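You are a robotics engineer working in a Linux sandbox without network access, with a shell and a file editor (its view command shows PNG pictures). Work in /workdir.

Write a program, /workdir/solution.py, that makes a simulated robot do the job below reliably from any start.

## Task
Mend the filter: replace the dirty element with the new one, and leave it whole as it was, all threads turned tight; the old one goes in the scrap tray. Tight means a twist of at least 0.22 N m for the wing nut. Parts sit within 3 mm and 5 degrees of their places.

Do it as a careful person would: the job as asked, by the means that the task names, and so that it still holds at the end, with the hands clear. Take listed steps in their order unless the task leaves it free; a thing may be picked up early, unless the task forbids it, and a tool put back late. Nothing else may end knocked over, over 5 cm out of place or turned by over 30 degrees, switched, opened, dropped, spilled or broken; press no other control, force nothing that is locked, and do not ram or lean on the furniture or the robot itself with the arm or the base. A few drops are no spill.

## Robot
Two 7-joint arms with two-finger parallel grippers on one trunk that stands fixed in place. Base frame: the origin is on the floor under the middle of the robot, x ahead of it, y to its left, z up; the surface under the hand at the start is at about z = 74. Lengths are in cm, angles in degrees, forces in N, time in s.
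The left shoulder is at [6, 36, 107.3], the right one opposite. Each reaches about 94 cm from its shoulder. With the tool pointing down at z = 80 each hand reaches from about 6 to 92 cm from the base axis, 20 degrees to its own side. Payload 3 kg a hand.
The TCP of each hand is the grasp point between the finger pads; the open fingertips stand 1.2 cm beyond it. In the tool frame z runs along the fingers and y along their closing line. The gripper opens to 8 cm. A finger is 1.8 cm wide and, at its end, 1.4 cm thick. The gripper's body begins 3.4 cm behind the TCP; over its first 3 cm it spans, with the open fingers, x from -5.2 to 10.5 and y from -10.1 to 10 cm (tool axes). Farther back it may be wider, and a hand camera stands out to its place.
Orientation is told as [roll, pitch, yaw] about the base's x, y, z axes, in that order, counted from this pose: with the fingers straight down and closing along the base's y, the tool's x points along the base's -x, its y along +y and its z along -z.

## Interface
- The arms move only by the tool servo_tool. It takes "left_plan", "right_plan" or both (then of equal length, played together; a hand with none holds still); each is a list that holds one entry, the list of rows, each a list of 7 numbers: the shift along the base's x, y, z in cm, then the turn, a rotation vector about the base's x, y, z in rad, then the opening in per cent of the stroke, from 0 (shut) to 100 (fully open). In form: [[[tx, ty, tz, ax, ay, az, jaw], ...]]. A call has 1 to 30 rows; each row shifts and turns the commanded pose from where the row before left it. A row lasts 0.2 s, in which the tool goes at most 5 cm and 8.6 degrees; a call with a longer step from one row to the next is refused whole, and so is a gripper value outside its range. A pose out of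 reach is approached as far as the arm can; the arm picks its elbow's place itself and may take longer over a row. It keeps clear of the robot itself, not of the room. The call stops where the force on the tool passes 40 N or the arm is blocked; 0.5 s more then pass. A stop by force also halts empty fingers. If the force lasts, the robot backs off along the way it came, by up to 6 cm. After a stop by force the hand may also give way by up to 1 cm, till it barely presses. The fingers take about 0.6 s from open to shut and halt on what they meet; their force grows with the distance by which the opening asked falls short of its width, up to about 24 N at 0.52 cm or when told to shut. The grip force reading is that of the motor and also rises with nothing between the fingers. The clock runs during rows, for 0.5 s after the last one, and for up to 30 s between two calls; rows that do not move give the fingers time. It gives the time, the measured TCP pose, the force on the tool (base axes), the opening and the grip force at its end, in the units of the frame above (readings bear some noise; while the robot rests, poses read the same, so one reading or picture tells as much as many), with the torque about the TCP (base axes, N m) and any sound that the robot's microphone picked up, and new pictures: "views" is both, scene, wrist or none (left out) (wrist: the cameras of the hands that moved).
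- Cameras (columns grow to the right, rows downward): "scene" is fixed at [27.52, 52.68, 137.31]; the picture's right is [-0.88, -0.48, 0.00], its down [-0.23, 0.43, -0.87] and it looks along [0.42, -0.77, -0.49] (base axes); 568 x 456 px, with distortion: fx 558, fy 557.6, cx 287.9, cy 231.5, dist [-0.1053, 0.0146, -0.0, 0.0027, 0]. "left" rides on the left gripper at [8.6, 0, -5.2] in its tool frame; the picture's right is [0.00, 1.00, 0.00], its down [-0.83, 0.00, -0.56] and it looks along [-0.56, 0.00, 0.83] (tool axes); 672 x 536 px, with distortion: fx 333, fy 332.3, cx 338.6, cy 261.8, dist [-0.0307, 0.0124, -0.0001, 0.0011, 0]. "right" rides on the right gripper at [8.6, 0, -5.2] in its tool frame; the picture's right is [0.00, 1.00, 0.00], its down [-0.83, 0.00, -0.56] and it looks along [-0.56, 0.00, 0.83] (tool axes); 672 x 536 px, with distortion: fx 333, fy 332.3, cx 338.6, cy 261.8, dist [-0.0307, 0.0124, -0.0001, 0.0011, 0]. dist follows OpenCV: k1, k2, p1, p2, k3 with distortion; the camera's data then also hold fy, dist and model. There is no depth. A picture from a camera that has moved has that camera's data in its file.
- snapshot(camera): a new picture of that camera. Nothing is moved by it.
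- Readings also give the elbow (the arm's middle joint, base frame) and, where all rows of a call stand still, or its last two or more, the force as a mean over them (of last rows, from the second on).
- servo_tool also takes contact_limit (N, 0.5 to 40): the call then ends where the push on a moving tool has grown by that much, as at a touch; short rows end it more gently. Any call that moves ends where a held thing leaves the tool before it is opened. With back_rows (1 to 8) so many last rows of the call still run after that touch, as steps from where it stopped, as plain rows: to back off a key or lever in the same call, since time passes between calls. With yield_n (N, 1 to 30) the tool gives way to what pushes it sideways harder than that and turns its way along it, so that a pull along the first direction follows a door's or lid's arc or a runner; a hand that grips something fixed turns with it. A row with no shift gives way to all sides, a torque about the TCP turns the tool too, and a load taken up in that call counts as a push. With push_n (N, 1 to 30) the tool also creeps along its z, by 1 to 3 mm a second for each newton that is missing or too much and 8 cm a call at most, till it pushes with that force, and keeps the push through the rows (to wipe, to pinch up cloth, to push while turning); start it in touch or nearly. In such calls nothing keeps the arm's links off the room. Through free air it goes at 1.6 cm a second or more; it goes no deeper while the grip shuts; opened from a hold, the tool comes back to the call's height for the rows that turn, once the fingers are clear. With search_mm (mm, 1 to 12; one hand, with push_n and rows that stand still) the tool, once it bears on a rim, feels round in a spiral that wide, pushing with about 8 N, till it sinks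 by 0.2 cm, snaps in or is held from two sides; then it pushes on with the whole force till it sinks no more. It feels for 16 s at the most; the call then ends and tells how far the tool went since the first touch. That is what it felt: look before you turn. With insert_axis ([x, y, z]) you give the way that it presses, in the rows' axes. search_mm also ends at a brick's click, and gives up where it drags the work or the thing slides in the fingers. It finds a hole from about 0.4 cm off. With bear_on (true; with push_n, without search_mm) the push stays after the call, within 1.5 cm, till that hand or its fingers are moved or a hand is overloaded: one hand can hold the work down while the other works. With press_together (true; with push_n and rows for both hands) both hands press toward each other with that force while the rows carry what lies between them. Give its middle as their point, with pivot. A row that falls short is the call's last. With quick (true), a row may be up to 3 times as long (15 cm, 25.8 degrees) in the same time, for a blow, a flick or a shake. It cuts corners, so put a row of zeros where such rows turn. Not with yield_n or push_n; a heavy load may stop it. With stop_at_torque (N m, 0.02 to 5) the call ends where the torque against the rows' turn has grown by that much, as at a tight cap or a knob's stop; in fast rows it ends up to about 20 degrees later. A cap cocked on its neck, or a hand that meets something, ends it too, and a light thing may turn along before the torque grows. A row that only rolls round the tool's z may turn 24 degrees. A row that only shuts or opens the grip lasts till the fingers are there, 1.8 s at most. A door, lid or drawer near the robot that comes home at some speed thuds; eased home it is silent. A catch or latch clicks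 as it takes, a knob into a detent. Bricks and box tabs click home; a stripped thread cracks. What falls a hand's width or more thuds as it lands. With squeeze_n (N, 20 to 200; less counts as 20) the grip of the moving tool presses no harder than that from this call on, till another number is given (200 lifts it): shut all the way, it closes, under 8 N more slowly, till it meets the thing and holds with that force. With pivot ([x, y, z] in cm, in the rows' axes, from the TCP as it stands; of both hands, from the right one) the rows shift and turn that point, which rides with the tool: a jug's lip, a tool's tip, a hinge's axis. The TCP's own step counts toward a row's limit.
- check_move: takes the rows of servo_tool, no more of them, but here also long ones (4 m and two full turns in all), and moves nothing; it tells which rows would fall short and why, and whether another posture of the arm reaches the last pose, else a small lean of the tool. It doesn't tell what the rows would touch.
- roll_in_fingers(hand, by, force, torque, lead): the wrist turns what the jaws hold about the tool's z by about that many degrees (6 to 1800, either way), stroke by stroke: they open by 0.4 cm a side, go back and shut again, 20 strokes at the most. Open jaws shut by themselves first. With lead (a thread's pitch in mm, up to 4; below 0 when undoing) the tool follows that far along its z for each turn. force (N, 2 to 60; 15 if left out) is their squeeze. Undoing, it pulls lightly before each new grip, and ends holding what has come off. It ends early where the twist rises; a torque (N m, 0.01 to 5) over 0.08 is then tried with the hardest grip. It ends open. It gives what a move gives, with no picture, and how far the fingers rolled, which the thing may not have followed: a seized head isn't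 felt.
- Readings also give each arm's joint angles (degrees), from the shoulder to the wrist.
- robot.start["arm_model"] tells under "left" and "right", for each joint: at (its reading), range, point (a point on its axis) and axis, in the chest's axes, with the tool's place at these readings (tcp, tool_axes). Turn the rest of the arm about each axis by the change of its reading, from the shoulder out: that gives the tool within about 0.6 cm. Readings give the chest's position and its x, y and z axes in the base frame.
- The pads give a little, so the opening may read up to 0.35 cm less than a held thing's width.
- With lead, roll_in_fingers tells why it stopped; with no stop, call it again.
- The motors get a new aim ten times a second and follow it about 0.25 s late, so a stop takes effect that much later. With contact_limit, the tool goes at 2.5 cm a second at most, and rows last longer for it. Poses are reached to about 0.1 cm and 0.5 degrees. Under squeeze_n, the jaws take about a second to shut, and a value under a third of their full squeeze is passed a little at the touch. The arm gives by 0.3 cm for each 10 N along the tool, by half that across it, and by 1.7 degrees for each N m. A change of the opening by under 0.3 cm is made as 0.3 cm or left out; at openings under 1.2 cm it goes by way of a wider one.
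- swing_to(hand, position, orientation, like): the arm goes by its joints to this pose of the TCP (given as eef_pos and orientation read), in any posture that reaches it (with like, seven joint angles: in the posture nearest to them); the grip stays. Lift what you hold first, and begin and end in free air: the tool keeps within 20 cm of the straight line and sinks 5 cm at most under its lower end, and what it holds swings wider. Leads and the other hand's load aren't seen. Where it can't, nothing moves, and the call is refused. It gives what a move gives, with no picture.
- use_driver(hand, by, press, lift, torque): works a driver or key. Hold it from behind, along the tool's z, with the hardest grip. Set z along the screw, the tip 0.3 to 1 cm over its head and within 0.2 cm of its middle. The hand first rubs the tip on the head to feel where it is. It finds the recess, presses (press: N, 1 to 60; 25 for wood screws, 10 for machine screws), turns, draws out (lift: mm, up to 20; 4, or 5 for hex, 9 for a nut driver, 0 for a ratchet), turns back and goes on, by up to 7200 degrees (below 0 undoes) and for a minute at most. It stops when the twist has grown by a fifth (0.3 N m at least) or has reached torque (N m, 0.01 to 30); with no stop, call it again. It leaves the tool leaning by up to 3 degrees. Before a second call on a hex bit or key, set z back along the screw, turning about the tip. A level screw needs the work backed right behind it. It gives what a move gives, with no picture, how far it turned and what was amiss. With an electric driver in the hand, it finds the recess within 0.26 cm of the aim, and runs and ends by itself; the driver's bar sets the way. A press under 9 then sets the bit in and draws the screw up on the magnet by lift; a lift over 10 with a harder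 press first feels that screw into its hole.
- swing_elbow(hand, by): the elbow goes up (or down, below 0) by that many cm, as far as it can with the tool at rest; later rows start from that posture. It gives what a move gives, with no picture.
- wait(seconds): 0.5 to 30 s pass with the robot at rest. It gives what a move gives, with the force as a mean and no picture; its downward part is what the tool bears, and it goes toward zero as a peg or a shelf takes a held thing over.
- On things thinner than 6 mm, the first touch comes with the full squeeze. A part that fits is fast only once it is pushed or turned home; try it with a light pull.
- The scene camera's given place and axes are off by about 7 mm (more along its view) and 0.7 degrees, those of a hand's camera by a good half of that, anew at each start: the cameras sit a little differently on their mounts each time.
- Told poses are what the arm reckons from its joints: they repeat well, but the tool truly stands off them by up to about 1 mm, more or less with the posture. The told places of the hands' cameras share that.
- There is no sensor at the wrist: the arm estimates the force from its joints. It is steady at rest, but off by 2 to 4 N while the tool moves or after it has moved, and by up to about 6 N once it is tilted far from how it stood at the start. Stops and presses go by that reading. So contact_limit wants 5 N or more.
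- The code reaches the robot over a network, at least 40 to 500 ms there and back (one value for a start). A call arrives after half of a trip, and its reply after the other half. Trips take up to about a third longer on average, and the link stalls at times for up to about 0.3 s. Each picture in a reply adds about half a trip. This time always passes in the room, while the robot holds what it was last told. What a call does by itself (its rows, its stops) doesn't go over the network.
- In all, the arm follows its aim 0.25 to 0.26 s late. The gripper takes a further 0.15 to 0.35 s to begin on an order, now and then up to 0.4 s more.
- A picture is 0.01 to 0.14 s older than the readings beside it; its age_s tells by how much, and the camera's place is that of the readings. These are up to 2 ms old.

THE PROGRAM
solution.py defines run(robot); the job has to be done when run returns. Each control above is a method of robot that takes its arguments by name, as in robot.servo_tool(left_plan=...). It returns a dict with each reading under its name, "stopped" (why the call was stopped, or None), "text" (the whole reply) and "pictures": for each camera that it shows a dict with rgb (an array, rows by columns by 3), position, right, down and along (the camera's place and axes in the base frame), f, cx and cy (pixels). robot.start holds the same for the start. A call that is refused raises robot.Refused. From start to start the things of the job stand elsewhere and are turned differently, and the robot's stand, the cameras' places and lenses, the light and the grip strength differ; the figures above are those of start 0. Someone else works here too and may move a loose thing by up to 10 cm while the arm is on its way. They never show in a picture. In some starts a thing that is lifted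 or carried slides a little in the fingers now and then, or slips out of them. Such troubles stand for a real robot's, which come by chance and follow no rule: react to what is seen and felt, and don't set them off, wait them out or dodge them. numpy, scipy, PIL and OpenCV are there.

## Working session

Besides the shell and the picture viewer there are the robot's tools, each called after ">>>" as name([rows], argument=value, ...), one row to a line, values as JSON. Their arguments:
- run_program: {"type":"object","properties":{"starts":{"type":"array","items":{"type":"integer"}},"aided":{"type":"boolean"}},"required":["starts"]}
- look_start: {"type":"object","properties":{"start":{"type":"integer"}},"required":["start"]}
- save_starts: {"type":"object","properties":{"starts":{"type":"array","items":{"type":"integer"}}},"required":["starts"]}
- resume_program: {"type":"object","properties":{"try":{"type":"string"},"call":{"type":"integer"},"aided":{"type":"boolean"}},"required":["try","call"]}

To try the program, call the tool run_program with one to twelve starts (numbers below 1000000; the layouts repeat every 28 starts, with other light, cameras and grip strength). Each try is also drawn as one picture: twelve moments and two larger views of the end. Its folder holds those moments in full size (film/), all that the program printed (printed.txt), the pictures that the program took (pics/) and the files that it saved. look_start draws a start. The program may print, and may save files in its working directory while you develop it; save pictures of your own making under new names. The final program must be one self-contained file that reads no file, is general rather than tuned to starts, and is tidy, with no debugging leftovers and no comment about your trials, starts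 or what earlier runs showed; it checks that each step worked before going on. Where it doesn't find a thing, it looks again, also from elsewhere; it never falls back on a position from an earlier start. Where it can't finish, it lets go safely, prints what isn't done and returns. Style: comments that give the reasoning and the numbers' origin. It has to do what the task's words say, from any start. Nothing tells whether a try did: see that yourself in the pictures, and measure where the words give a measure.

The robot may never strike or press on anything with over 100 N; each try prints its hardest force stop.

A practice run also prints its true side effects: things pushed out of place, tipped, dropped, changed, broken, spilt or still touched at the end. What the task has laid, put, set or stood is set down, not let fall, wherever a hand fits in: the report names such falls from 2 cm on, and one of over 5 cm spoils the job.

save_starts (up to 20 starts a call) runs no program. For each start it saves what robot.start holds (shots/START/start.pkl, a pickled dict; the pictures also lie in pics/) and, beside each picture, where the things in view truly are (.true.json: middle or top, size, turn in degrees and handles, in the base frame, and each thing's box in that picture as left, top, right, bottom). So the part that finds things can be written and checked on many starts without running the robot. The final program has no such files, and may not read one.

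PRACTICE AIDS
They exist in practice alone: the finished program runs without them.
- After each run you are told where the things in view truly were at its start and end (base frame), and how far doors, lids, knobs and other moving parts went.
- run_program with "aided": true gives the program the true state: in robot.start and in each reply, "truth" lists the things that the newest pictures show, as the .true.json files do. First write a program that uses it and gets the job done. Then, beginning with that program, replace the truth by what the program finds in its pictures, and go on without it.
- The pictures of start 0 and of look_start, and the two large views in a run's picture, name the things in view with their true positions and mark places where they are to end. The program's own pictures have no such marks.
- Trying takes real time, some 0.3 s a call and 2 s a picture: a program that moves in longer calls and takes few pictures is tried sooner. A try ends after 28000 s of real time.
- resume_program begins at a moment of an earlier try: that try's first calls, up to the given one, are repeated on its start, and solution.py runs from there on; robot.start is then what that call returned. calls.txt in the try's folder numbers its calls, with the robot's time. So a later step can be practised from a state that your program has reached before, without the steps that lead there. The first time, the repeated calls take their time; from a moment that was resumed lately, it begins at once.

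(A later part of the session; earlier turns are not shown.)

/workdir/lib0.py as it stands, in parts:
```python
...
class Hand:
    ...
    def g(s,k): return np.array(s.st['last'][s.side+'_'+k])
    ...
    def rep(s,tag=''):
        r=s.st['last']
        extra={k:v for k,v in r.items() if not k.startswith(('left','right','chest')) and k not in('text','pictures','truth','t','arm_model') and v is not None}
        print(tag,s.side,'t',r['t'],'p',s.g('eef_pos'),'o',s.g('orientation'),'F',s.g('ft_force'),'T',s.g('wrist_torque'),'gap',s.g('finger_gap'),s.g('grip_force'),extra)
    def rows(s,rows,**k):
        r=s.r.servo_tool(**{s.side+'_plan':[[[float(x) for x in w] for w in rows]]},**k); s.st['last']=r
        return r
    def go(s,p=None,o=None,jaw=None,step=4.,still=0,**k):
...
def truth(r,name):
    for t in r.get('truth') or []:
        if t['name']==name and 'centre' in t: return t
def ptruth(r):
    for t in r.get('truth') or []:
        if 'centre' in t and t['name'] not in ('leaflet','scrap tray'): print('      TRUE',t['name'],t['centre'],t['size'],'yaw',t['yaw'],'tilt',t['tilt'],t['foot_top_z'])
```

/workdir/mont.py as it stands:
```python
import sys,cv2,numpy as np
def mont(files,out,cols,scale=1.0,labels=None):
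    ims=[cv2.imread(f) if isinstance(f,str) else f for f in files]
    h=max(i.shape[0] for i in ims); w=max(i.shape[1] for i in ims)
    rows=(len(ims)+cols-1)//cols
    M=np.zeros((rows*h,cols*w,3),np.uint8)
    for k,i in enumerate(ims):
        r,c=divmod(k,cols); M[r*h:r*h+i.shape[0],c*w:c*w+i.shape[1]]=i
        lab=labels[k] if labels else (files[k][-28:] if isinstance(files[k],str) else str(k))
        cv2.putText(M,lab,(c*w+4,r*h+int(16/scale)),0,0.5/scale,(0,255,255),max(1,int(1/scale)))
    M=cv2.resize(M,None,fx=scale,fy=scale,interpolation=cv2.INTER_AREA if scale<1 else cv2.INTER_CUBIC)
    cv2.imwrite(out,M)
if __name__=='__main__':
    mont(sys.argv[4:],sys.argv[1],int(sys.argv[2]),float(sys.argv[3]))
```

View /workdir/v/a.png

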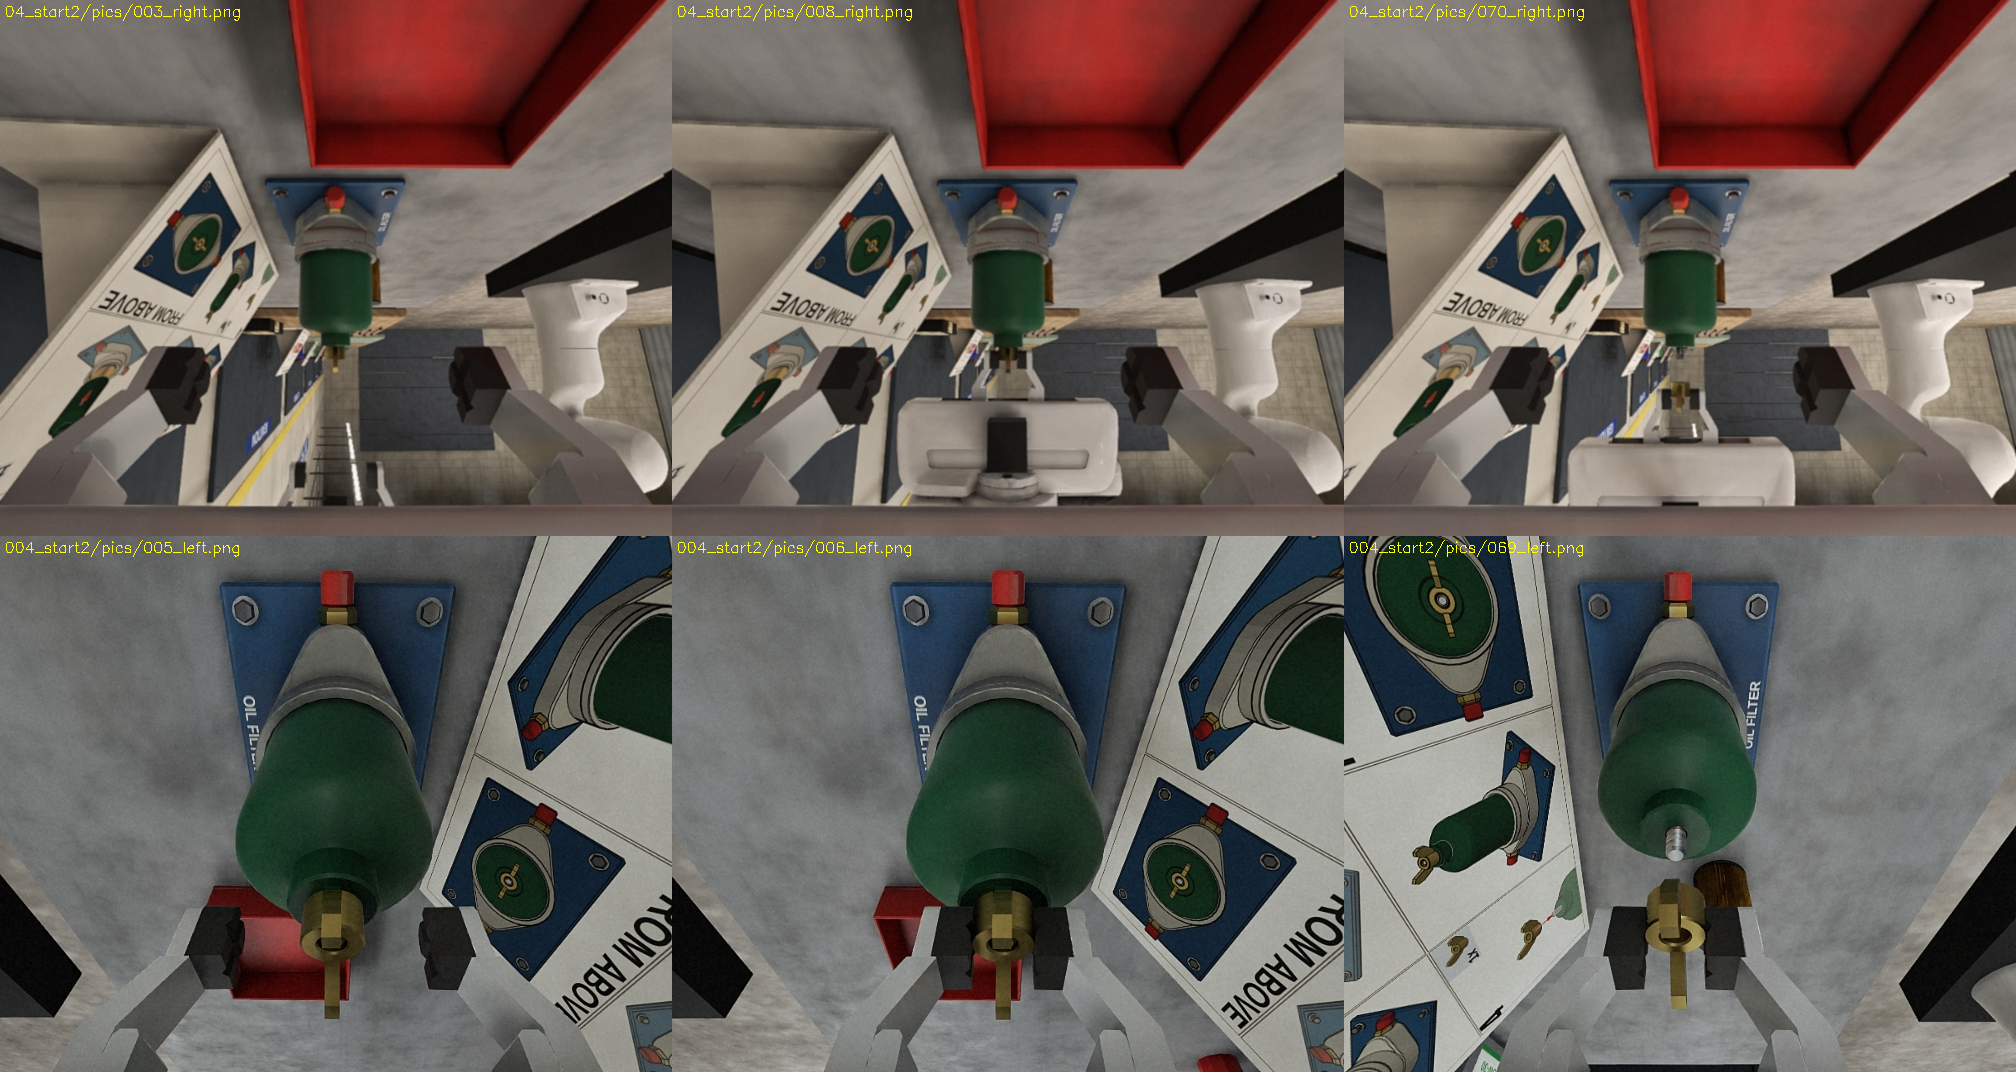

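```bash
cd /workdir && cat > e3.py <<'E'
def run(robot):
    st={'last':robot.start}
    st['last']=robot.wait(seconds=0.5)
    L=Hand(robot,'left',st); R=Hand(robot,'right',st)
    L.jaw=0
    c=np.array([57,-5.])
    L.go(L.p+[0,0,6]);L.go([50,32,100],o=[0,0,0])
    R.go([c[0],c[1]-24,100],o=[0,0,0])
    R.go([c[0],c[1],96],o=[0,0,0],views='wrist');R.rep();print(R.g('joint angles'))
    R.go([c[0]-10,c[1],92],o=[0,-45,0],views='wrist');R.rep()
    R.go([c[0],c[1],96],o=[0,0,0]);R.rep();print(R.g('joint angles'))
    r=R.go([c[0],c[1],91],jaw=50,views='wrist');R.rep()
    r=R.go([c[0],c[1],87],jaw=50,step=0.2,views='wrist',contact_limit=6);R.rep()
    r=R.go(R.p+[0,0,0.15]);R.rep()
    r=R.go(jaw=0,still=2,views='wrist');R.rep(); ptruth(r)
    for i in range(3):
        r=R.go(R.p+[0,0,0.3]);R.rep()
    r=R.go(R.p+[0,0,13],step=1,views='wrist');R.rep(); ptruth(r)
    r=R.go([40,-12,R.p[2]],step=2,views='wrist');R.rep(); ptruth(r)
    r=R.go([40,-12,86],step=2,views='wrist');R.rep(); ptruth(r)
    r=R.go([40,-12,83],step=0.2,views='wrist',contact_limit=6);R.rep(); ptruth(r)
    r=R.go(jaw=100,still=2);R.rep(); 
    r=R.go([40,-12,92],views='wrist');R.rep(); ptruth(r)
    r=R.go([36,-12,100],views='wrist');R.rep(); ptruth(r)
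    r=R.go([c[0],c[1],100],views='wrist');R.rep(); ptruth(r)
    r=R.go([c[0]-10,c[1],94],o=[0,-35,0],views='wrist');R.rep()
    r=R.go([c[0],c[1],94],o=[0,0,0],views='wrist');R.rep(); ptruth(r)
E
cat lib0.py e3.py > solution.py
```

```text
(no output)
```

>>> resume_program(try="004_start2", call=56, aided=true)

```text
start 2: the program ran to its end; ended at 168 s after 24 calls; force stops 0; side effects: of nut is still touched; picture: runs/005_start2/film.png
truly, at the start (base frame, cm): new element middle [52.7, 13.4, 77.6], turned -57.0 degrees; filter bowl middle [57.0, -5.0, 83.3], turned -90.0 degrees; wing nut middle [57.0, -5.0, 89.4], turned -90.0 degrees; scrap tray top [52.0, -28.0, 74.4], turned -90.0 degrees; scrap tray middle [52.0, -28.0, 75.7], turned -90.0 degrees
truly, at the end (base frame, cm): new element middle [52.7, 13.4, 77.6], turned -57.0 degrees; filter bowl middle [40.0, -11.9, 78.9], turned -90.0 degrees; wing nut middle [50.0, 32.0, 99.3], turned -176.0 degrees; dirty element middle [57.0, -5.0, 82.0], turned -90.0 degrees; scrap tray top [52.0, -28.0, 74.4], turned -90.0 degrees; leaflet middle [75.9, 0.0, 87.3], turned -94.0 degrees; scrap tray middle [52.0, -28.0, 75.7], turned -90.0 degrees
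he row's line, as far along as the tool got"}
      TRUE new element [52.7, 13.4, 77.6] [5.7, 5.7, 7.2] yaw -57.0 tilt 0 [74.0, 81.2]
      TRUE filter bowl [40.0, -11.9, 78.9] [7.6, 7.6, 9.8] yaw -90.0 tilt 0 [74.0, 83.8]
      TRUE wing nut [50.0, 31.9, 99.3] [4.8, 1.9, 2.4] yaw -176.0 tilt 0 [98.1, 100.5]
      TRUE dirty element [57.0, -5.0, 82.0] [5.7, 5.7, 7.2] yaw -90.0 tilt 0 [78.4, 85.6]
 right t 160.1 p [ 39.93 -12.03  83.65] o [0.1 0.  0.2] F [-0.5  0.5  1. ] T [ 0.03 -0.07 -0.02] gap 7.96 0.1 {}
 right t 161.3 p [ 40.04 -12.04  92.04] o [ 0.1 -0.1  0.2] F [ 1.8  0.2 -0.1] T [ 0.1   0.2  -0.01] gap 7.96 0.0 {}
      TRUE new element [52.7, 13.4, 77.6] [5.7, 5.7, 7.2] yaw -57.0 tilt 0 [74.0, 81.2]
      TRUE filter bowl [40.0, -11.9, 78.9] [7.6, 7.6, 9.8] yaw -90.0 tilt 0 [74.0, 83.8]
      TRUE wing nut [50.0, 31.9, 99.3] [4.8, 1.9, 2.4] yaw -176.0 tilt 0 [98.1, 100.5]
      TRUE dirty element [57.0, -5.0, 82.0] [5.7, 5.7, 7.2] yaw -90.0 tilt 0 [78.4, 85.6]
 right t 162.6 p [ 36.06 -12.05 100.1 ] o [ 0.2 -0.2  0.2] F [ 0.2 -0.1 -0.9] T [ 0.15  0.18 -0.13] gap 7.96 0.0 {}
      TRUE new element [52.7, 13.4, 77.6] [5.7, 5.7, 7.2] yaw -57.0 tilt 0 [74.0, 81.2]
      TRUE filter bowl [40.0, -11.9, 78.9] [7.6, 7.6, 9.8] yaw -90.0 tilt 0 [74.0, 83.8]
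      TRUE wing nut [50.0, 31.9, 99.3] [4.8, 1.9, 2.4] yaw -176.0 tilt 0 [98.1, 100.5]
      TRUE dirty element [57.0, -5.0, 82.0] [5.7, 5.7, 7.2] yaw -90.0 tilt 0 [78.4, 85.6]
 right t 164.4 p [ 57.09  -4.98 100.07] o [0.1 0.1 0.3] F [-1.8  0.3  0.9] T [-0.07 -0.06 -0.16] gap 7.96 0.2 {}
      TRUE new element [52.7, 13.4, 77.6] [5.7, 5.7, 7.2] yaw -57.0 tilt 0 [74.0, 81.2]
      TRUE filter bowl [40.0, -11.9, 78.9] [7.6, 7.6, 9.8] yaw -90.0 tilt 0 [74.0, 83.8]
      TRUE wing nut [50.0, 31.9, 99.3] [4.8, 1.9, 2.4] yaw -176.0 tilt 0 [98.1, 100.5]
      TRUE dirty element [57.0, -5.0, 82.0] [5.7, 5.7, 7.2] yaw -90.0 tilt 0 [78.4, 85.6]
 right t 166.0 p [47.09 -4.99 94.02] o [  0.4 -35.3  -0.5] F [1.  0.4 4.2] T [-0.02  0.28  0.03] gap 7.96 0.0 {}
 right t 167.7 p [57.01 -4.99 94.06] o [ 0.   0.2 -0.2] F [-2.7 -0.5  0.8] T [ 0.13 -0.35  0.04] gap 7.96 0.0 {}
      TRUE new element [52.7, 13.4, 77.6] [5.7, 5.7, 7.2] yaw -57.0 tilt 0 [74.0, 81.2]
      TRUE filter bowl [40.0, -11.9, 78.9] [7.6, 7.6, 9.8] yaw -90.0 tilt 0 [74.0, 83.8]
      TRUE wing nut [50.0, 31.9, 99.3] [4.8, 1.9, 2.4] yaw -176.0 tilt 0 [98.1, 100.5]
      TRUE dirty element [57.0, -5.0, 82.0] [5.7, 5.7, 7.2] yaw -90.0 tilt 0 [78.4, 85.6]
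```

```bash
cd /workdir; grep -v "TRUE \(new\|wing\|dirty\)" runs/005_start2/printed.txt | head -22 | cut -c1-400; ls runs/005_start2/pics/*.png | tr '\n' ' '; python3 mont.py v/a.png 3 1.0 $(ls runs/005_start2/pics/*right.png | tail -n 10 | sed -n '1p;2p;7,10p')
```

```text
 right t 131.0 p [56.96 -4.91 96.08] o [-0.1  0.   0.1] F [ 1.5 -1.7  2. ] T [ 0.23  0.06 -0.02] gap 7.99 0.0 {}
[ 40.2  15.7  -9.2 115.1   3.2  49.5  29.1]
 right t 133.9 p [46.91 -5.   92.1 ] o [  0.5 -45.3  -0.3] F [0.2 1.3 3. ] T [ 0.06  0.29 -0.24] gap 7.99 0.0 {}
 right t 135.8 p [56.98 -4.98 96.11] o [0.1 0.4 0.3] F [ 0.3 -0.8  0.6] T [ 0.07  0.1  -0.09] gap 7.99 0.1 {}
[ 74.9  22.1 -46.5 114.3  20.6  52.2  17.1]
 right t 137.2 p [56.93 -4.94 91.03] o [0.1 0.3 0.3] F [1.4 1.1 2.9] T [0.03 0.04 0.07] gap 4.0 0.0 {}
 right t 141.6 p [57.02 -4.93 87.95] o [0.1 0.3 0.3] F [ 1.8 -0.3  2.3] T [-0.01  0.22 -0.1 ] gap 4.0 0.3 {'stopped': "stopped in row 18 (right hand): the force on the tool changed by as much as was asked; the commanded pose now lies on the row's line, as far along as the tool got", 'stopped in row 18 (right hand)': "the force on the tool changed by as much as was asked; the commanded pose now lie
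 right t 142.4 p [56.97 -4.96 88.12] o [0.1 0.3 0.3] F [0.8 0.4 0.8] T [-0.03  0.1  -0.1 ] gap 4.0 0.0 {}
 right t 144.0 p [56.98 -5.01 88.08] o [0.  0.3 0.3] F [ 0.6 -0.9  1.8] T [-0.13  0.04 -0.09] gap 2.95 37.9 {}
      TRUE filter bowl [57.0, -4.9, 83.3] [7.6, 7.6, 9.8] yaw -90.0 tilt 0 [78.4, 88.2]
 right t 144.9 p [56.92 -5.02 88.29] o [0.1 0.  0.2] F [ 0.4 -1.8 -2. ] T [-0.34  0.07 -0.09] gap 2.95 38.0 {}
 right t 145.7 p [56.99 -5.03 88.63] o [0.1 0.  0.2] F [ 0.4 -3.1 -2.2] T [-0.09  0.01 -0.08] gap 2.95 38.1 {}
 right t 146.5 p [56.94 -5.02 88.86] o [0.1 0.  0.1] F [ 0.4 -4.1 -2.9] T [-0.04 -0.05 -0.06] gap 2.95 37.7 {}
 right t 149.7 p [ 56.93  -4.97 101.99] o [0.  0.  0.2] F [ 0.3 -0.2 -1.4] T [ 0.    0.03 -0.06] gap 2.95 38.2 {}
      TRUE filter bowl [57.0, -4.9, 97.2] [7.6, 7.6, 9.8] yaw -90.0 tilt 0 [92.3, 102.1]
 right t 152.3 p [ 39.93 -12.03 101.97] o [0.1 0.  0.2] F [ 1.6 -0.7 -2.6] T [ 0.26  0.25 -0.17] gap 2.95 37.7 {}
      TRUE filter bowl [40.0, -12.0, 97.2] [7.6, 7.6, 9.8] yaw -90.0 tilt 0 [92.3, 102.2]
 right t 154.8 p [ 39.94 -12.06  86.05] o [0.1 0.  0.2] F [ 0.6 -0.9 -0.1] T [ 0.18  0.1  -0.04] gap 2.95 38.8 {}
      TRUE filter bowl [40.0, -12.0, 81.3] [7.6, 7.6, 9.8] yaw -90.0 tilt 0 [76.4, 86.2]
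 right t 158.1 p [ 39.92 -12.03  83.67] o [0.1 0.  0.3] F [-0.4  0.5 -1. ] T [ 0.04 -0.03 -0.03] gap 2.95 38.0 {'stopped': "stopped in row 13 (right hand): the force on the tool changed by as much as was asked; the commanded pose now lies on the row's line, as far along as the tool got", 'stopped in row 13 (right hand)': "the force on the tool changed by as much as was asked; the commanded pose no
      TRUE filter bowl [40.0, -11.9, 78.9] [7.6, 7.6, 9.8] yaw -90.0 tilt 0 [74.0, 83.8]
 right t 160.1 p [ 39.93 -12.03  83.65] o [0.1 0.  0.2] F [-0.5  0.5  1. ] T [ 0.03 -0.07 -0.02] gap 7.96 0.1 {}
runs/005_start2/pics/071_right.png runs/005_start2/pics/078_right.png runs/005_start2/pics/079_right.png runs/005_start2/pics/082_right.png runs/005_start2/pics/083_right.png runs/005_start2/pics/085_right.png runs/005_start2/pics/090_right.png runs/005_start2/pics/091_right.png runs/005_start2/pics/093_right.png runs/005_start2/pics/094_right.png runs/005_start2/pics/096_right.png runs/005_start2/pics/098_right.png runs/005_start2/pics/099_right.png runs/005_start2/pics/100_right.png runs/005_start2/pics/101_right.png 
```

View /workdir/v/a.png

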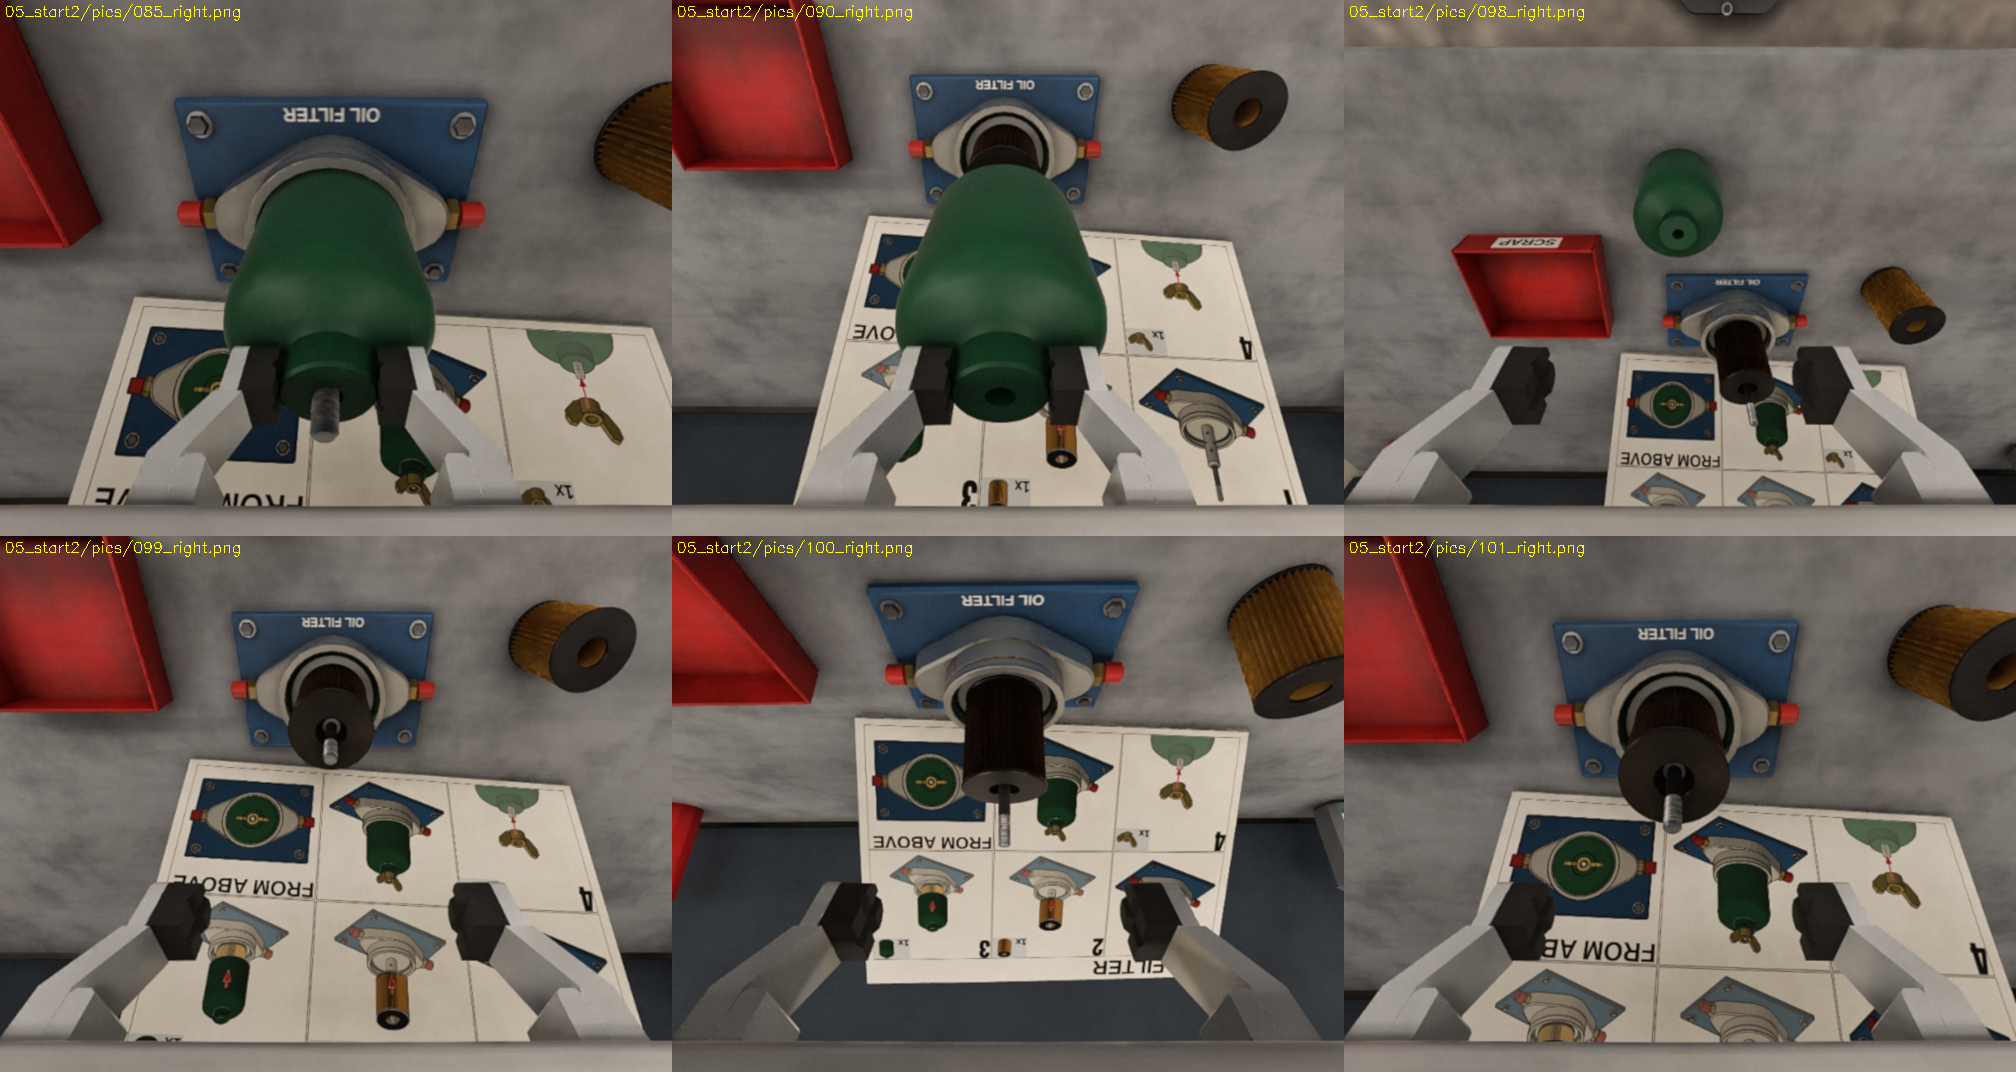

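```bash
cd /workdir && python3 - <<'E'
s=open('lib0.py').read()
s=s.replace("print(tag,s.side,","extra={k[:30]:str(v)[:70] for k,v in extra.items() if not k.startswith('stopped in')}\n        print(tag,s.side[0],")
s=s.replace("def ptruth(r):","def ptruth(r,n=None):").replace("if 'centre' in t and t['name'] not in ('leaflet','scrap tray'):","if 'centre' in t and t['name'] not in ('leaflet','scrap tray') and (n is None or n in t['name']):")
open('lib0.py','w').write(s)
E
cat > e4.py <<'E'
def run(robot):
    st={'last':robot.start}
    L=Hand(robot,'left',st); R=Hand(robot,'right',st)
    L.jaw=0
    c=np.array([57,-5.])
    R.go([*c,88],o=[0,0,0])
    r=R.go([*c,84],step=0.15,views='wrist',contact_limit=6);R.rep('palm')
    r=R.go(R.p+[0,0,0.15]);R.rep()
    r=R.go(jaw=0,still=2,views='wrist');R.rep(); ptruth(r,'dirty')
    for i in range(4):
        r=R.go(R.p+[0,0,0.25]);R.rep()
    r=R.go(R.p+[0,0,11.5],step=1,views='wrist');R.rep(); ptruth(r,'dirty')
    r=R.go([52,-28,R.p[2]],step=2,views='wrist');R.rep(); ptruth(r,'dirty')
    r=R.go([52,-28,84],step=2)
    r=R.go([52,-28,81],step=0.2,contact_limit=6);R.rep()
    r=R.go(jaw=100,still=2)
    r=R.go([52,-28,100],views='wrist');ptruth(r,'dirty')
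    r=R.go([*c,97],views='wrist')
    r=R.go([c[0]-10,c[1],94],o=[0,-35,0],views='wrist');R.rep()
    r=R.go([c[0],c[1],97],o=[0,0,0])
    e=truth(r,'new element') or {'centre':[52.7,13.4]}
    e=e['centre'][:2]
    r=R.go([*e,97],views='wrist');print(R.g('joint angles'))
    r=R.go([*e,86],views='wrist')
    r=R.go([*e,81.7],step=1,contact_limit=8);R.rep()
    r=R.go(jaw=0,still=2,views='wrist');R.rep(); ptruth(r,'new')
    r=R.go([*e,99],step=2,views='wrist');R.rep(); ptruth(r,'new')
    r=R.go([*c,99],step=2,views='wrist');R.rep(); ptruth(r,'new')
    r=R.go([*c,85.5],step=0.5,contact_limit=8,views='wrist');R.rep(); ptruth(r,'new')
    r=R.go(jaw=100,still=2)
    r=R.go([*c,97],views='wrist');ptruth(r,'new')
    b=[40,-11.9]
    R.go([*b,97],jaw=55); R.go([*b,83.7]);
    r=R.go(jaw=0,still=2,views='wrist');R.rep(); ptruth(r,'bowl')
    R.go([*b,101],step=2); r=R.go([*c,101],step=2,views='wrist');R.rep(); ptruth(r,'bowl')
    r=R.go([*c,87],step=0.5,contact_limit=8,views='wrist');R.rep(); ptruth(r,'bowl')
    r=R.go(jaw=60,still=2)
    r=R.go([*c,97],views='wrist');ptruth(r,'bowl')
    R.go([48,-38,108])
    L.go([*c,97],o=[0,0,90],step=2)
    r=L.go([*c,92],views='wrist');L.rep();ptruth(r,'nut')
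    r=L.go([*c,89.5],step=0.1,contact_limit=6,views='wrist');L.rep();ptruth(r,'nut')
E
cat lib0.py e4.py > solution.py; tail -n 1 runs/005_start2/calls.txt
```

```text
80 167.7 s servo_tool
```

>>> resume_program(try="005_start2", call=80, aided=true)

```text
start 2: the program ran to its end; ended at 252 s after 38 calls; force stops 0; side effects: of nut is still touched; picture: runs/006_start2/film.png
truly, at the start (base frame, cm): new element middle [52.7, 13.4, 77.6], turned -57.0 degrees; filter bowl middle [57.0, -5.0, 83.3], turned -90.0 degrees; wing nut middle [57.0, -5.0, 89.4], turned -90.0 degrees; scrap tray top [52.0, -28.0, 74.4], turned -90.0 degrees; scrap tray middle [52.0, -28.0, 75.7], turned -90.0 degrees
truly, at the end (base frame, cm): filter bowl middle [57.0, -4.9, 83.3], turned -90.0 degrees; wing nut middle [57.0, -5.0, 90.1], turned -87.0 degrees; dirty element middle [51.9, -28.0, 78.0], turned -90.0 degrees; scrap tray top [52.0, -28.0, 74.4], turned -90.0 degrees; leaflet middle [75.9, 0.0, 87.3], turned -94.0 degrees; scrap tray middle [52.0, -28.0, 75.7], turned -90.0 degrees
] yaw -90.0 tilt 0 [74.4, 81.6]
 r t 199.8 p [47.02 -4.91 93.99] o [  0.1 -35.1  -0.3] F [ 0.3 -0.2  2.9] T [ 0.01  0.15 -0.05] gap 7.99 0.2 {}
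[ 75.1  32.7 -35.1  94.2  21.8  59.3  33.4]
 r t 206.7 p [52.74 13.38 81.73] o [-0.1 -0.3  0.1] F [-0.3 -0.5  1. ] T [ 0.04  0.08 -0.11] gap 7.99 0.1 {}
 r t 208.3 p [52.73 13.39 81.73] o [-0.1 -0.3  0.1] F [-0.3 -0.6  1. ] T [ 0.07  0.08 -0.11] gap 5.53 38.3 {}
      TRUE new element [52.7, 13.5, 77.6] [5.7, 5.7, 7.2] yaw -57.0 tilt 0 [74.0, 81.2]
 r t 210.7 p [53.01 13.08 98.79] o [-0.9  0.3 -1.4] F [ 8.6 -1.3 -6. ] T [-0.46  0.43 -0.78] gap 5.53 37.9 {}
      TRUE new element [52.9, 13.1, 94.7] [5.7, 5.7, 7.2] yaw -59.0 tilt 1 [91.0, 98.3]
 r t 213.4 p [57.06 -4.92 98.96] o [-0.1 -0.3  0.1] F [-0.7 -0.2  0.2] T [ 0.05 -0.12 -0.09] gap 5.53 38.1 {}
      TRUE new element [57.1, -4.8, 94.9] [5.7, 5.7, 7.2] yaw -57.0 tilt 0 [91.3, 98.5]
 r t 219.6 p [57.04 -5.05 86.12] o [-0.1 -0.3  0.1] F [-0.4 -1.6  1.7] T [ 0.23 -0.02 -0.01] gap 5.53 38.1 {'stopped': 'stopped in row 27 (right hand): the force on the tool changed by as mu'}
      TRUE new element [57.1, -4.9, 82.0] [5.7, 5.7, 7.2] yaw -57.0 tilt 0 [78.4, 85.6]
      TRUE new element [57.1, -4.9, 82.0] [5.7, 5.7, 7.2] yaw -57.0 tilt 0 [78.4, 85.6]
 r t 227.2 p [ 39.97 -11.83  83.7 ] o [ 0.  -0.3  0.1] F [1.1 1.3 2. ] T [-0.08  0.07  0.04] gap 2.95 37.7 {}
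      TRUE filter bowl [40.0, -11.8, 78.9] [7.6, 7.6, 9.8] yaw -90.0 tilt 1 [74.0, 83.9]
 r t 232.5 p [ 56.98  -4.9  101.01] o [-0.1 -0.3  0. ] F [0.5 0.5 0. ] T [ 0.08  0.06 -0.09] gap 2.95 37.8 {}
      TRUE filter bowl [57.0, -4.8, 96.3] [7.6, 7.6, 9.8] yaw -90.0 tilt 1 [91.3, 101.2]
 r t 238.6 p [56.98 -5.02 88.05] o [-0.1 -0.3  0. ] F [ 0.8 -1.3  0.4] T [-0.06 -0.03 -0.1 ] gap 2.95 38.1 {'stopped': 'stopped in row 28 (right hand): the force on the tool changed by as mu'}
      TRUE filter bowl [57.0, -4.9, 83.3] [7.6, 7.6, 9.8] yaw -90.0 tilt 0 [78.4, 88.2]
      TRUE filter bowl [57.0, -4.9, 83.3] [7.6, 7.6, 9.8] yaw -90.0 tilt 0 [78.4, 88.2]
 l t 249.3 p [57.08 -4.93 91.92] o [-0.2 -0.1 89.9] F [-0.5 -0.1  0.6] T [ 0.01 -0.16  0.04] gap 1.75 38.2 {}
      TRUE wing nut [57.1, -5.0, 91.3] [4.8, 1.9, 2.4] yaw -87.0 tilt 0 [90.1, 92.5]
 l t 252.4 p [57.01 -4.89 90.89] o [-0.1 -0.1 89.9] F [-1.2 -0.2  1.3] T [-0.01  0.01  0.11] gap 1.71 37.7 {'stopped': 'stopped in row 12 (left hand): the force on the tool changed by as muc'}
      TRUE wing nut [57.0, -5.0, 90.1] [4.8, 1.9, 2.4] yaw -87.0 tilt 0 [88.9, 91.3]
```

```bash
cd /workdir; cat runs/006_start2/printed.txt | head -15 | cut -c1-200;  python3 mont.py v/a.png 3 0.9 $(ls runs/006_start2/pics/*right.png | sed -n '3,4p;7,8p;11p') $(ls runs/006_start2/pics/*left.png | tail -n1)
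cat > e5.py <<'E'
def run(robot):
    st={'last':robot.start}
    L=Hand(robot,'left',st); R=Hand(robot,'right',st)
    L.jaw=0
    for k in range(16):
        a=np.radians(-180)/12
        r=L.rows([[0,0,-0.0625/12,0,0,a,0]]*12,stop_at_torque=0.4,**({'push_n':5} if k<1 else {})); L.rep('turn %d'%k)
        if k in(0,1,5) or r['stopped']: print(truth(robot.snapshot(camera='left'),'wing nut'))
        if r['stopped']: break
        if k<2:
            r=L.rows([[0,0,0.3,0,0,0,0]]); L.rep('  pull')
            r=L.rows([[0,0,-0.3,0,0,0,0]]); L.rep('  unpull')
        r=L.rows([[0]*6+[75]]+[[0,0,0,0,0,np.pi/9,75]]*9+[[0]*6+[75],[0]*7]); L.rep('  back')
    print(r['text'])
E
cat lib0.py e5.py > solution.py;  tail -n 1 runs/006_start2/calls.txt
```

```text
palm r t 172.6 p [57.1  -4.95 85.98] o [ 0.  -0.1  0.2] F [0.1 0.5 2.9] T [-0.1   0.1   0.02] gap 7.96 0.1 {'stopped': 'stopped in row 16 (right hand): the force on the tool changed by as mu'}
 r t 173.5 p [57.11 -4.96 86.06] o [0.  0.  0.2] F [ 0.6 -0.2  1.4] T [-0.01  0.15 -0.05] gap 7.96 0.2 {}
 r t 175.1 p [57.08 -5.04 86.07] o [0.  0.  0.2] F [-0.1  1.1  0.3] T [-0.22  0.09 -0.04] gap 5.6 38.4 {}
      TRUE dirty element [57.0, -4.9, 82.0] [5.7, 5.7, 7.2] yaw -90.0 tilt 0 [78.4, 85.6]
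 r t 175.9 p [57.07 -5.05 86.36] o [0.  0.  0.2] F [2.3 1.4 0. ] T [-0.29  0.34 -0.07] gap 5.6 37.6 {}
 r t 177.5 p [57.08 -5.03 86.7 ] o [0.  0.  0.2] F [ 1.  -1.  -1.4] T [ 0.06  0.19 -0.03] gap 5.6 38.4 {}
 r t 179.1 p [57.06 -5.07 86.86] o [0.  0.  0.2] F [ 0.1 -0.3 -0.7] T [0.05 0.   0.01] gap 5.6 38.1 {}
 r t 179.9 p [57.07 -5.06 87.13] o [0.  0.  0.2] F [1.7 1.3 0.3] T [-0.09  0.14  0.  ] gap 5.6 37.8 {}
 r t 182.8 p [57.06 -5.03 98.67] o [ 0.  -0.1  0.2] F [-0.4  0.  -0.7] T [ 0.02  0.   -0.11] gap 5.6 38.1 {}
      TRUE dirty element [56.9, -4.9, 94.6] [5.7, 5.7, 7.2] yaw -90.0 tilt 0 [91.0, 98.2]
 r t 185.9 p [ 51.95 -28.06  98.64] o [0.1 0.  0.2] F [2.2 0.4 0. ] T [0.02 0.18 0.09] gap 5.6 38.1 {}
      TRUE dirty element [51.9, -28.0, 94.6] [5.7, 5.7, 7.2] yaw -90.0 tilt 0 [91.0, 98.2]
 r t 191.1 p [ 51.9  -28.08  82.06] o [0.1 0.  0.2] F [ 1.4 -0.8  0.7] T [ 0.12  0.17 -0.09] gap 5.6 37.8 {'stopped': 'stopped in row 12 (right hand): the force on the tool changed by as mu'}
      TRUE dirty element [51.9, -28.0, 78.0] [5.7, 5.7, 7.2] yaw -90.0 tilt 0 [74.4, 81.6]
 r t 199.8 p [47.02 -4.91 93.99] o [  0.1 -35.1  -0.3] F [ 0.3 -0.2  2.9] T [ 0.01  0.15 -0.05] gap 7.99 0.2 {}
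118 252.4 s servo_tool
```

View /workdir/v/a.png

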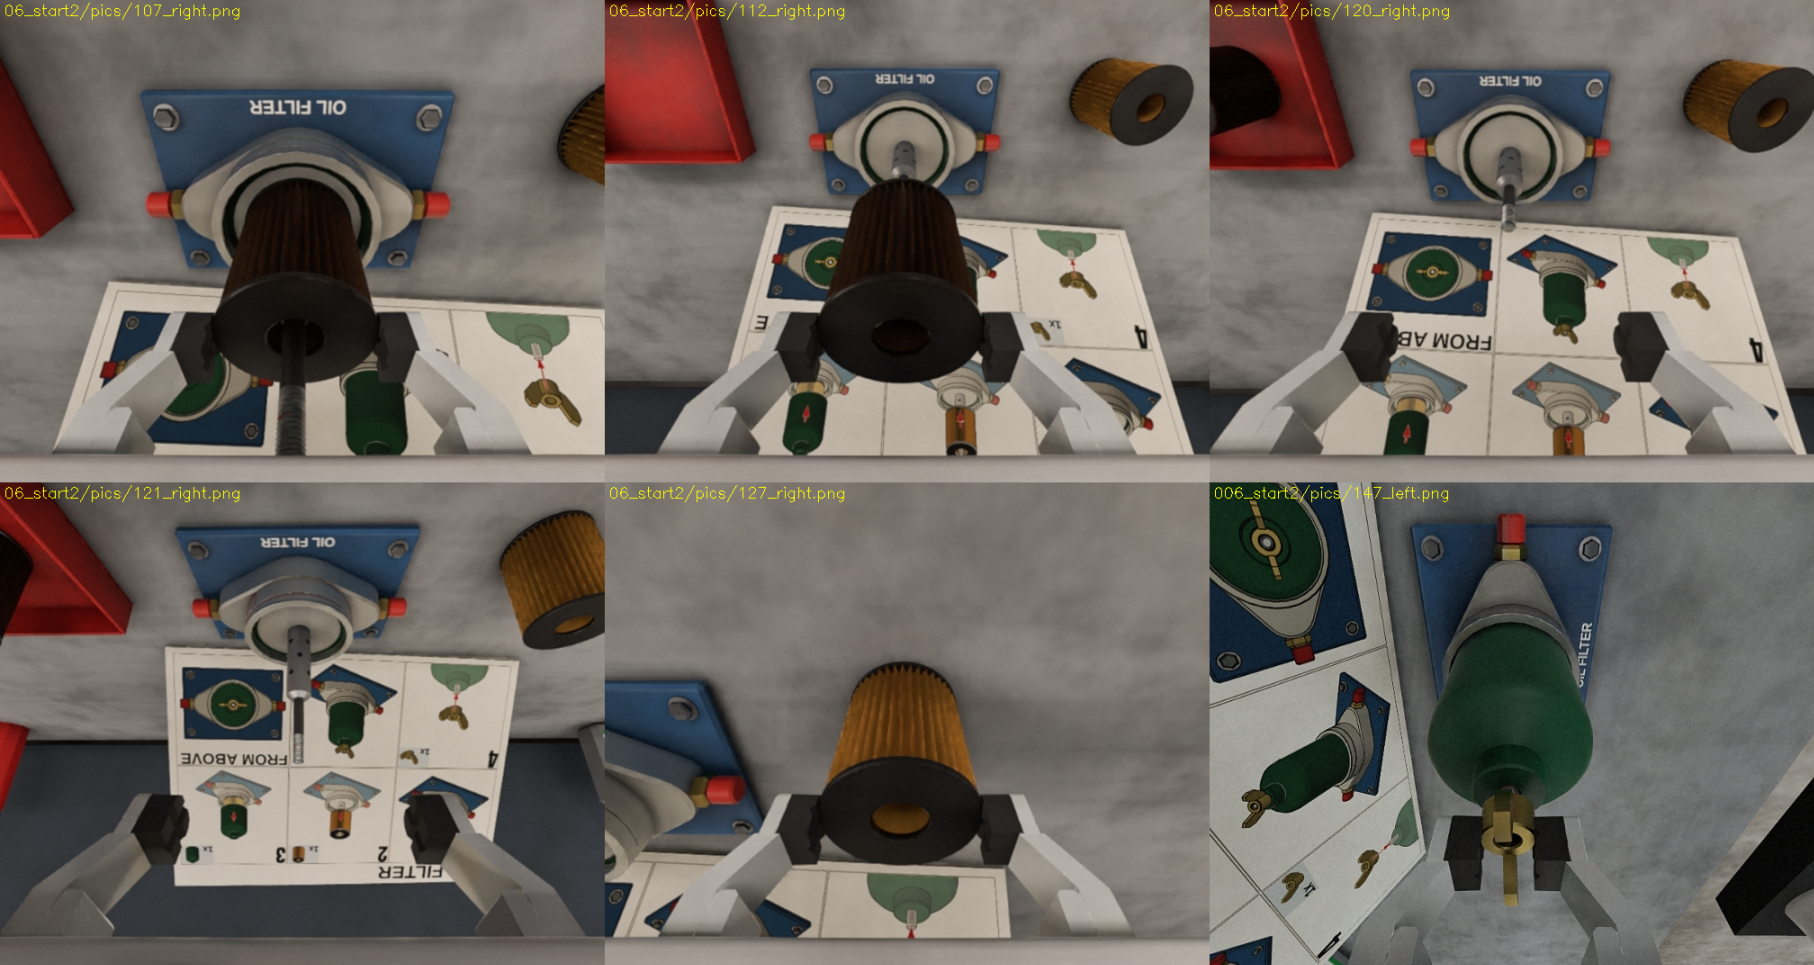

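>>> resume_program(try="006_start2", call=118, aided=true)

```text
start 2: the program ran to its end; ended at 352 s after 33 calls; force stops 0; side effects: of bowl is still touched; picture: runs/007_start2/film.png
truly, at the start (base frame, cm): new element middle [52.7, 13.4, 77.6], turned -57.0 degrees; filter bowl middle [57.0, -5.0, 83.3], turned -90.0 degrees; wing nut middle [57.0, -5.0, 89.4], turned -90.0 degrees; scrap tray top [52.0, -28.0, 74.4], turned -90.0 degrees; scrap tray middle [52.0, -28.0, 75.7], turned -90.0 degrees
truly, at the end (base frame, cm): filter bowl middle [57.1, -5.0, 83.3], turned -90.0 degrees; wing nut middle [57.0, -5.0, 89.4], turned -88.0 degrees; dirty element middle [51.9, -28.0, 78.0], turned -90.0 degrees; leaflet middle [75.9, 0.0, 87.3], turned -94.0 degrees; scrap tray middle [52.0, -28.0, 75.7], turned -90.0 degrees
37.4 {}
  back l t 311.2 p [57.01 -4.91 89.9 ] o [ 0.   0.1 90.1] F [-1.6  1.3  0.2] T [-0.01  0.09  0.07] gap 1.78 37.9 {}
turn 7 l t 315.0 p [57.03 -5.03 89.8 ] o [  0.1  -0.1 -90.4] F [-1.3 -2.9  1.9] T [-0.08 -0.14  0.06] gap 1.78 38.2 {}
  back l t 320.1 p [57.02 -4.9  89.72] o [ 0.  0. 90.] F [-1.7  0.6  0.3] T [-0.07 -0.13  0.17] gap 1.78 38.2 {}
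turn 8 l t 323.1 p [57.04 -5.02 89.66] o [  0.   -0.1 -90.2] F [-0.8 -2.5  0.8] T [ 0.1  -0.16  0.1 ] gap 1.78 38.6 {}
  back l t 327.7 p [57.   -4.87 89.57] o [ 0.   0.  90.1] F [-2.7  0.5  1.2] T [ 0.12 -0.16  0.1 ] gap 1.78 37.7 {}
turn 9 l t 330.7 p [57.01 -5.07 89.51] o [  0.1   0.  -90.2] F [ 0.  -3.2  0.5] T [-0.07  0.08  0.22] gap 1.78 38.3 {}
  back l t 334.9 p [57.02 -4.94 89.53] o [ 0.1  0.2 89.8] F [-3.6 -0.4  3.2] T [-0.09 -0.3   0.3 ] gap 1.78 38.3 {}
turn 10 l t 337.9 p [57.   -5.   89.48] o [  0.   -0.1 -90.3] F [-1.1 -2.9  1.2] T [-0.17 -0.07  0.17] gap 1.78 38.1 {}
  back l t 342.1 p [57.02 -4.9  89.53] o [-0.1  0.  90.1] F [-2.4  1.2  3.6] T [ 0.16 -0.04  0.18] gap 1.78 37.5 {}
turn 11 l t 345.1 p [57.03 -4.95 89.45] o [  0.   -0.1 -89.8] F [-2.3  0.   4.8] T [ 0.04 -0.12  0.29] gap 1.78 38.1 {}
  back l t 350.0 p [57.08 -4.88 89.21] o [-0.1  0.  90.1] F [-0.8  0.6  1.7] T [-0.12 -0.05  0.25] gap 2.9 38.6 {}
turn 12 l t 351.6 p [57.05 -4.97 89.2 ] o [ 0.  -0.1 52.7] F [-2.4 -0.7  1.1] T [-0.13 -0.48  0.09] gap 2.9 37.5 {'stopped': 'stopped in row 3 (left hand): the torque grew by the amount asked; the'}
{'name': 'wing nut', 'centre': [57.0, -5.0, 89.4], 'size': [4.8, 1.9, 2.4], 'yaw': -88.0, 'tilt': 0, 'foot_top_z': [88.2, 90.6]}
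t: 351.6
left_eef_pos: [57.05, -4.97, 89.2]
left_orientation: [0.0, -0.1, 52.7]
left_ft_force: [-2.4, -0.7, 1.1]
left_wrist_torque: [-0.13, -0.48, 0.09]
left_finger_gap: 2.9
left_grip_force: 37.5
left_joint angles: [54.1, 31.7, -17.0, 102.9, 11.9, 47.2, 84.1]
left_elbow: [21.6, 18.51, 130.1]
right_eef_pos: [48.03, -37.88, 107.96]
right_orientation: [-0.1, -0.3, 0.0]
right_ft_force: [0.3, -0.4, 0.3]
right_wrist_torque: [0.12, 0.1, -0.08]
right_finger_gap: 4.75
right_grip_force: 0.0
right_joint angles: [55.1, -37.2, -50.9, 139.3, -30.4, 69.0, 22.3]
right_elbow: [2.71, -51.9, 135.61]
left joints allow a turn about the tool's z of: [330.0, -60.0]
chest position: [0.0, 0.01, 107.29]
chest axes: [[1.0, 0.0, -0.0001], [0.0, 1.0, -0.0001], [0.0001, 0.0001, 1.0]]
stopped in row 3 (left hand): the torque grew by the amount asked; the commanded pose is now the measured one
```

```bash
cd /workdir && head -14 runs/007_start2/printed.txt | cut -c1-160; tail -n 6 runs/007_start2/calls.txt
cat > e6.py <<'E'
def run(robot):
    st={'last':robot.start}
    L=Hand(robot,'left',st); R=Hand(robot,'right',st)
    L.jaw=0
    L.rep()
    L.rows([[0]*6+[50],[0,0,0.25,0,0,0,50],[0]*6+[50],[0]*7]); L.rep()
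    a=np.radians(-150)/12
    r=L.rows([[0,0,-0.05/12,0,0,a,0]]*12); L.rep('150')
    for k in range(16):
        r=L.rows([[0,0,0,0,0,np.radians(-1.5),0]]*2+[[0]*7]*2,views='wrist'); L.rep('%d nut %s'%(150+3*k+3,truth(r,'wing nut')['yaw']))
    r=L.rows([[0]*6+[75]]+[[0,0,0,0,0,np.pi/9,75]]*9+[[0]*6+[75],[0]*7]); L.rep('  back')
    for k in range(20):
        r=L.rows([[0,0,0,0,0,np.radians(-1.5),0]]*2+[[0]*7]*2,views='wrist'); L.rep('%d nut %s'%(3*k+3,truth(r,'wing nut')['yaw']))
    print(r['text'])
E
cat lib0.py e6.py > solution.py
```

```text
turn 0 l t 255.9 p [57.03 -5.01 90.82] o [  0.   -0.2 -90.4] F [-2.2 -2.   4. ] T [-0.06 -0.16  0.12] gap 1.71 37.6 {}
{'name': 'wing nut', 'centre': [57.0, -5.0, 90.1], 'size': [4.8, 1.9, 2.4], 'yaw': 93.0, 'tilt': 0, 'foot_top_z': [88.9, 91.3]}
  pull l t 256.8 p [57.03 -5.01 90.82] o [  0.   -0.3 -90.3] F [-1.2 -2.8  0.6] T [-0.12 -0.26  0.05] gap 1.71 37.4 {}
  unpull l t 257.6 p [57.03 -5.01 90.82] o [  0.   -0.3 -90.3] F [-2.3 -1.8  4.4] T [-0.11 -0.2   0.05] gap 1.71 37.8 {}
  back l t 262.2 p [57.03 -4.91 90.58] o [-0.1  0.1 90.2] F [-2.5 -0.4  1.3] T [ 0.   -0.27  0.13] gap 1.76 37.5 {}
turn 1 l t 265.2 p [57.03 -5.03 90.51] o [  0.1  -0.1 -90.3] F [-0.9 -2.4  1.3] T [ 0.03 -0.09  0.13] gap 1.76 38.5 {}
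{'name': 'wing nut', 'centre': [57.0, -5.0, 90.0], 'size': [4.8, 1.9, 2.4], 'yaw': -87.0, 'tilt': 0, 'foot_top_z': [88.8, 91.2]}
  pull l t 266.2 p [57.02 -5.03 90.51] o [  0.   -0.1 -90.3] F [ 0.8 -3.6 -4. ] T [-0.01 -0.11  0.13] gap 1.76 37.6 {}
  unpull l t 267.0 p [57.02 -5.03 90.51] o [  0.   -0.2 -90.3] F [-0.1 -2.4  0.5] T [ 0.   -0.09  0.14] gap 1.76 37.7 {}
  back l t 271.8 p [57.01 -4.91 90.42] o [ 0.  -0.2 90.1] F [-2.4 -0.2  0.7] T [ 0.14 -0.16  0.06] gap 1.76 37.9 {}
turn 2 l t 275.6 p [57.02 -5.03 90.36] o [  0.   -0.3 -90.2] F [-0.7 -2.2  0.1] T [ 0.11 -0.13  0.2 ] gap 1.76 37.9 {}
  back l t 280.0 p [57.02 -4.92 90.32] o [ 0.   0.1 90.1] F [-1.6 -0.3  0.4] T [ 0.09 -0.26  0.17] gap 1.76 38.2 {}
turn 3 l t 283.0 p [57.01 -4.98 90.23] o [  0.    0.  -90.3] F [-0.5 -2.3  0.5] T [-0.12 -0.19  0.23] gap 1.76 38.3 {}
  back l t 287.4 p [57.   -4.88 90.22] o [ 0.   0.1 90.2] F [-3.8  1.4  0.8] T [-0.03 -0.17  0.33] gap 1.76 38.1 {}
146 337.9 s servo_tool
147 342.1 s servo_tool
148 345.1 s servo_tool
149 350.0 s servo_tool
150 351.6 s servo_tool
151 351.7 s snapshot
```

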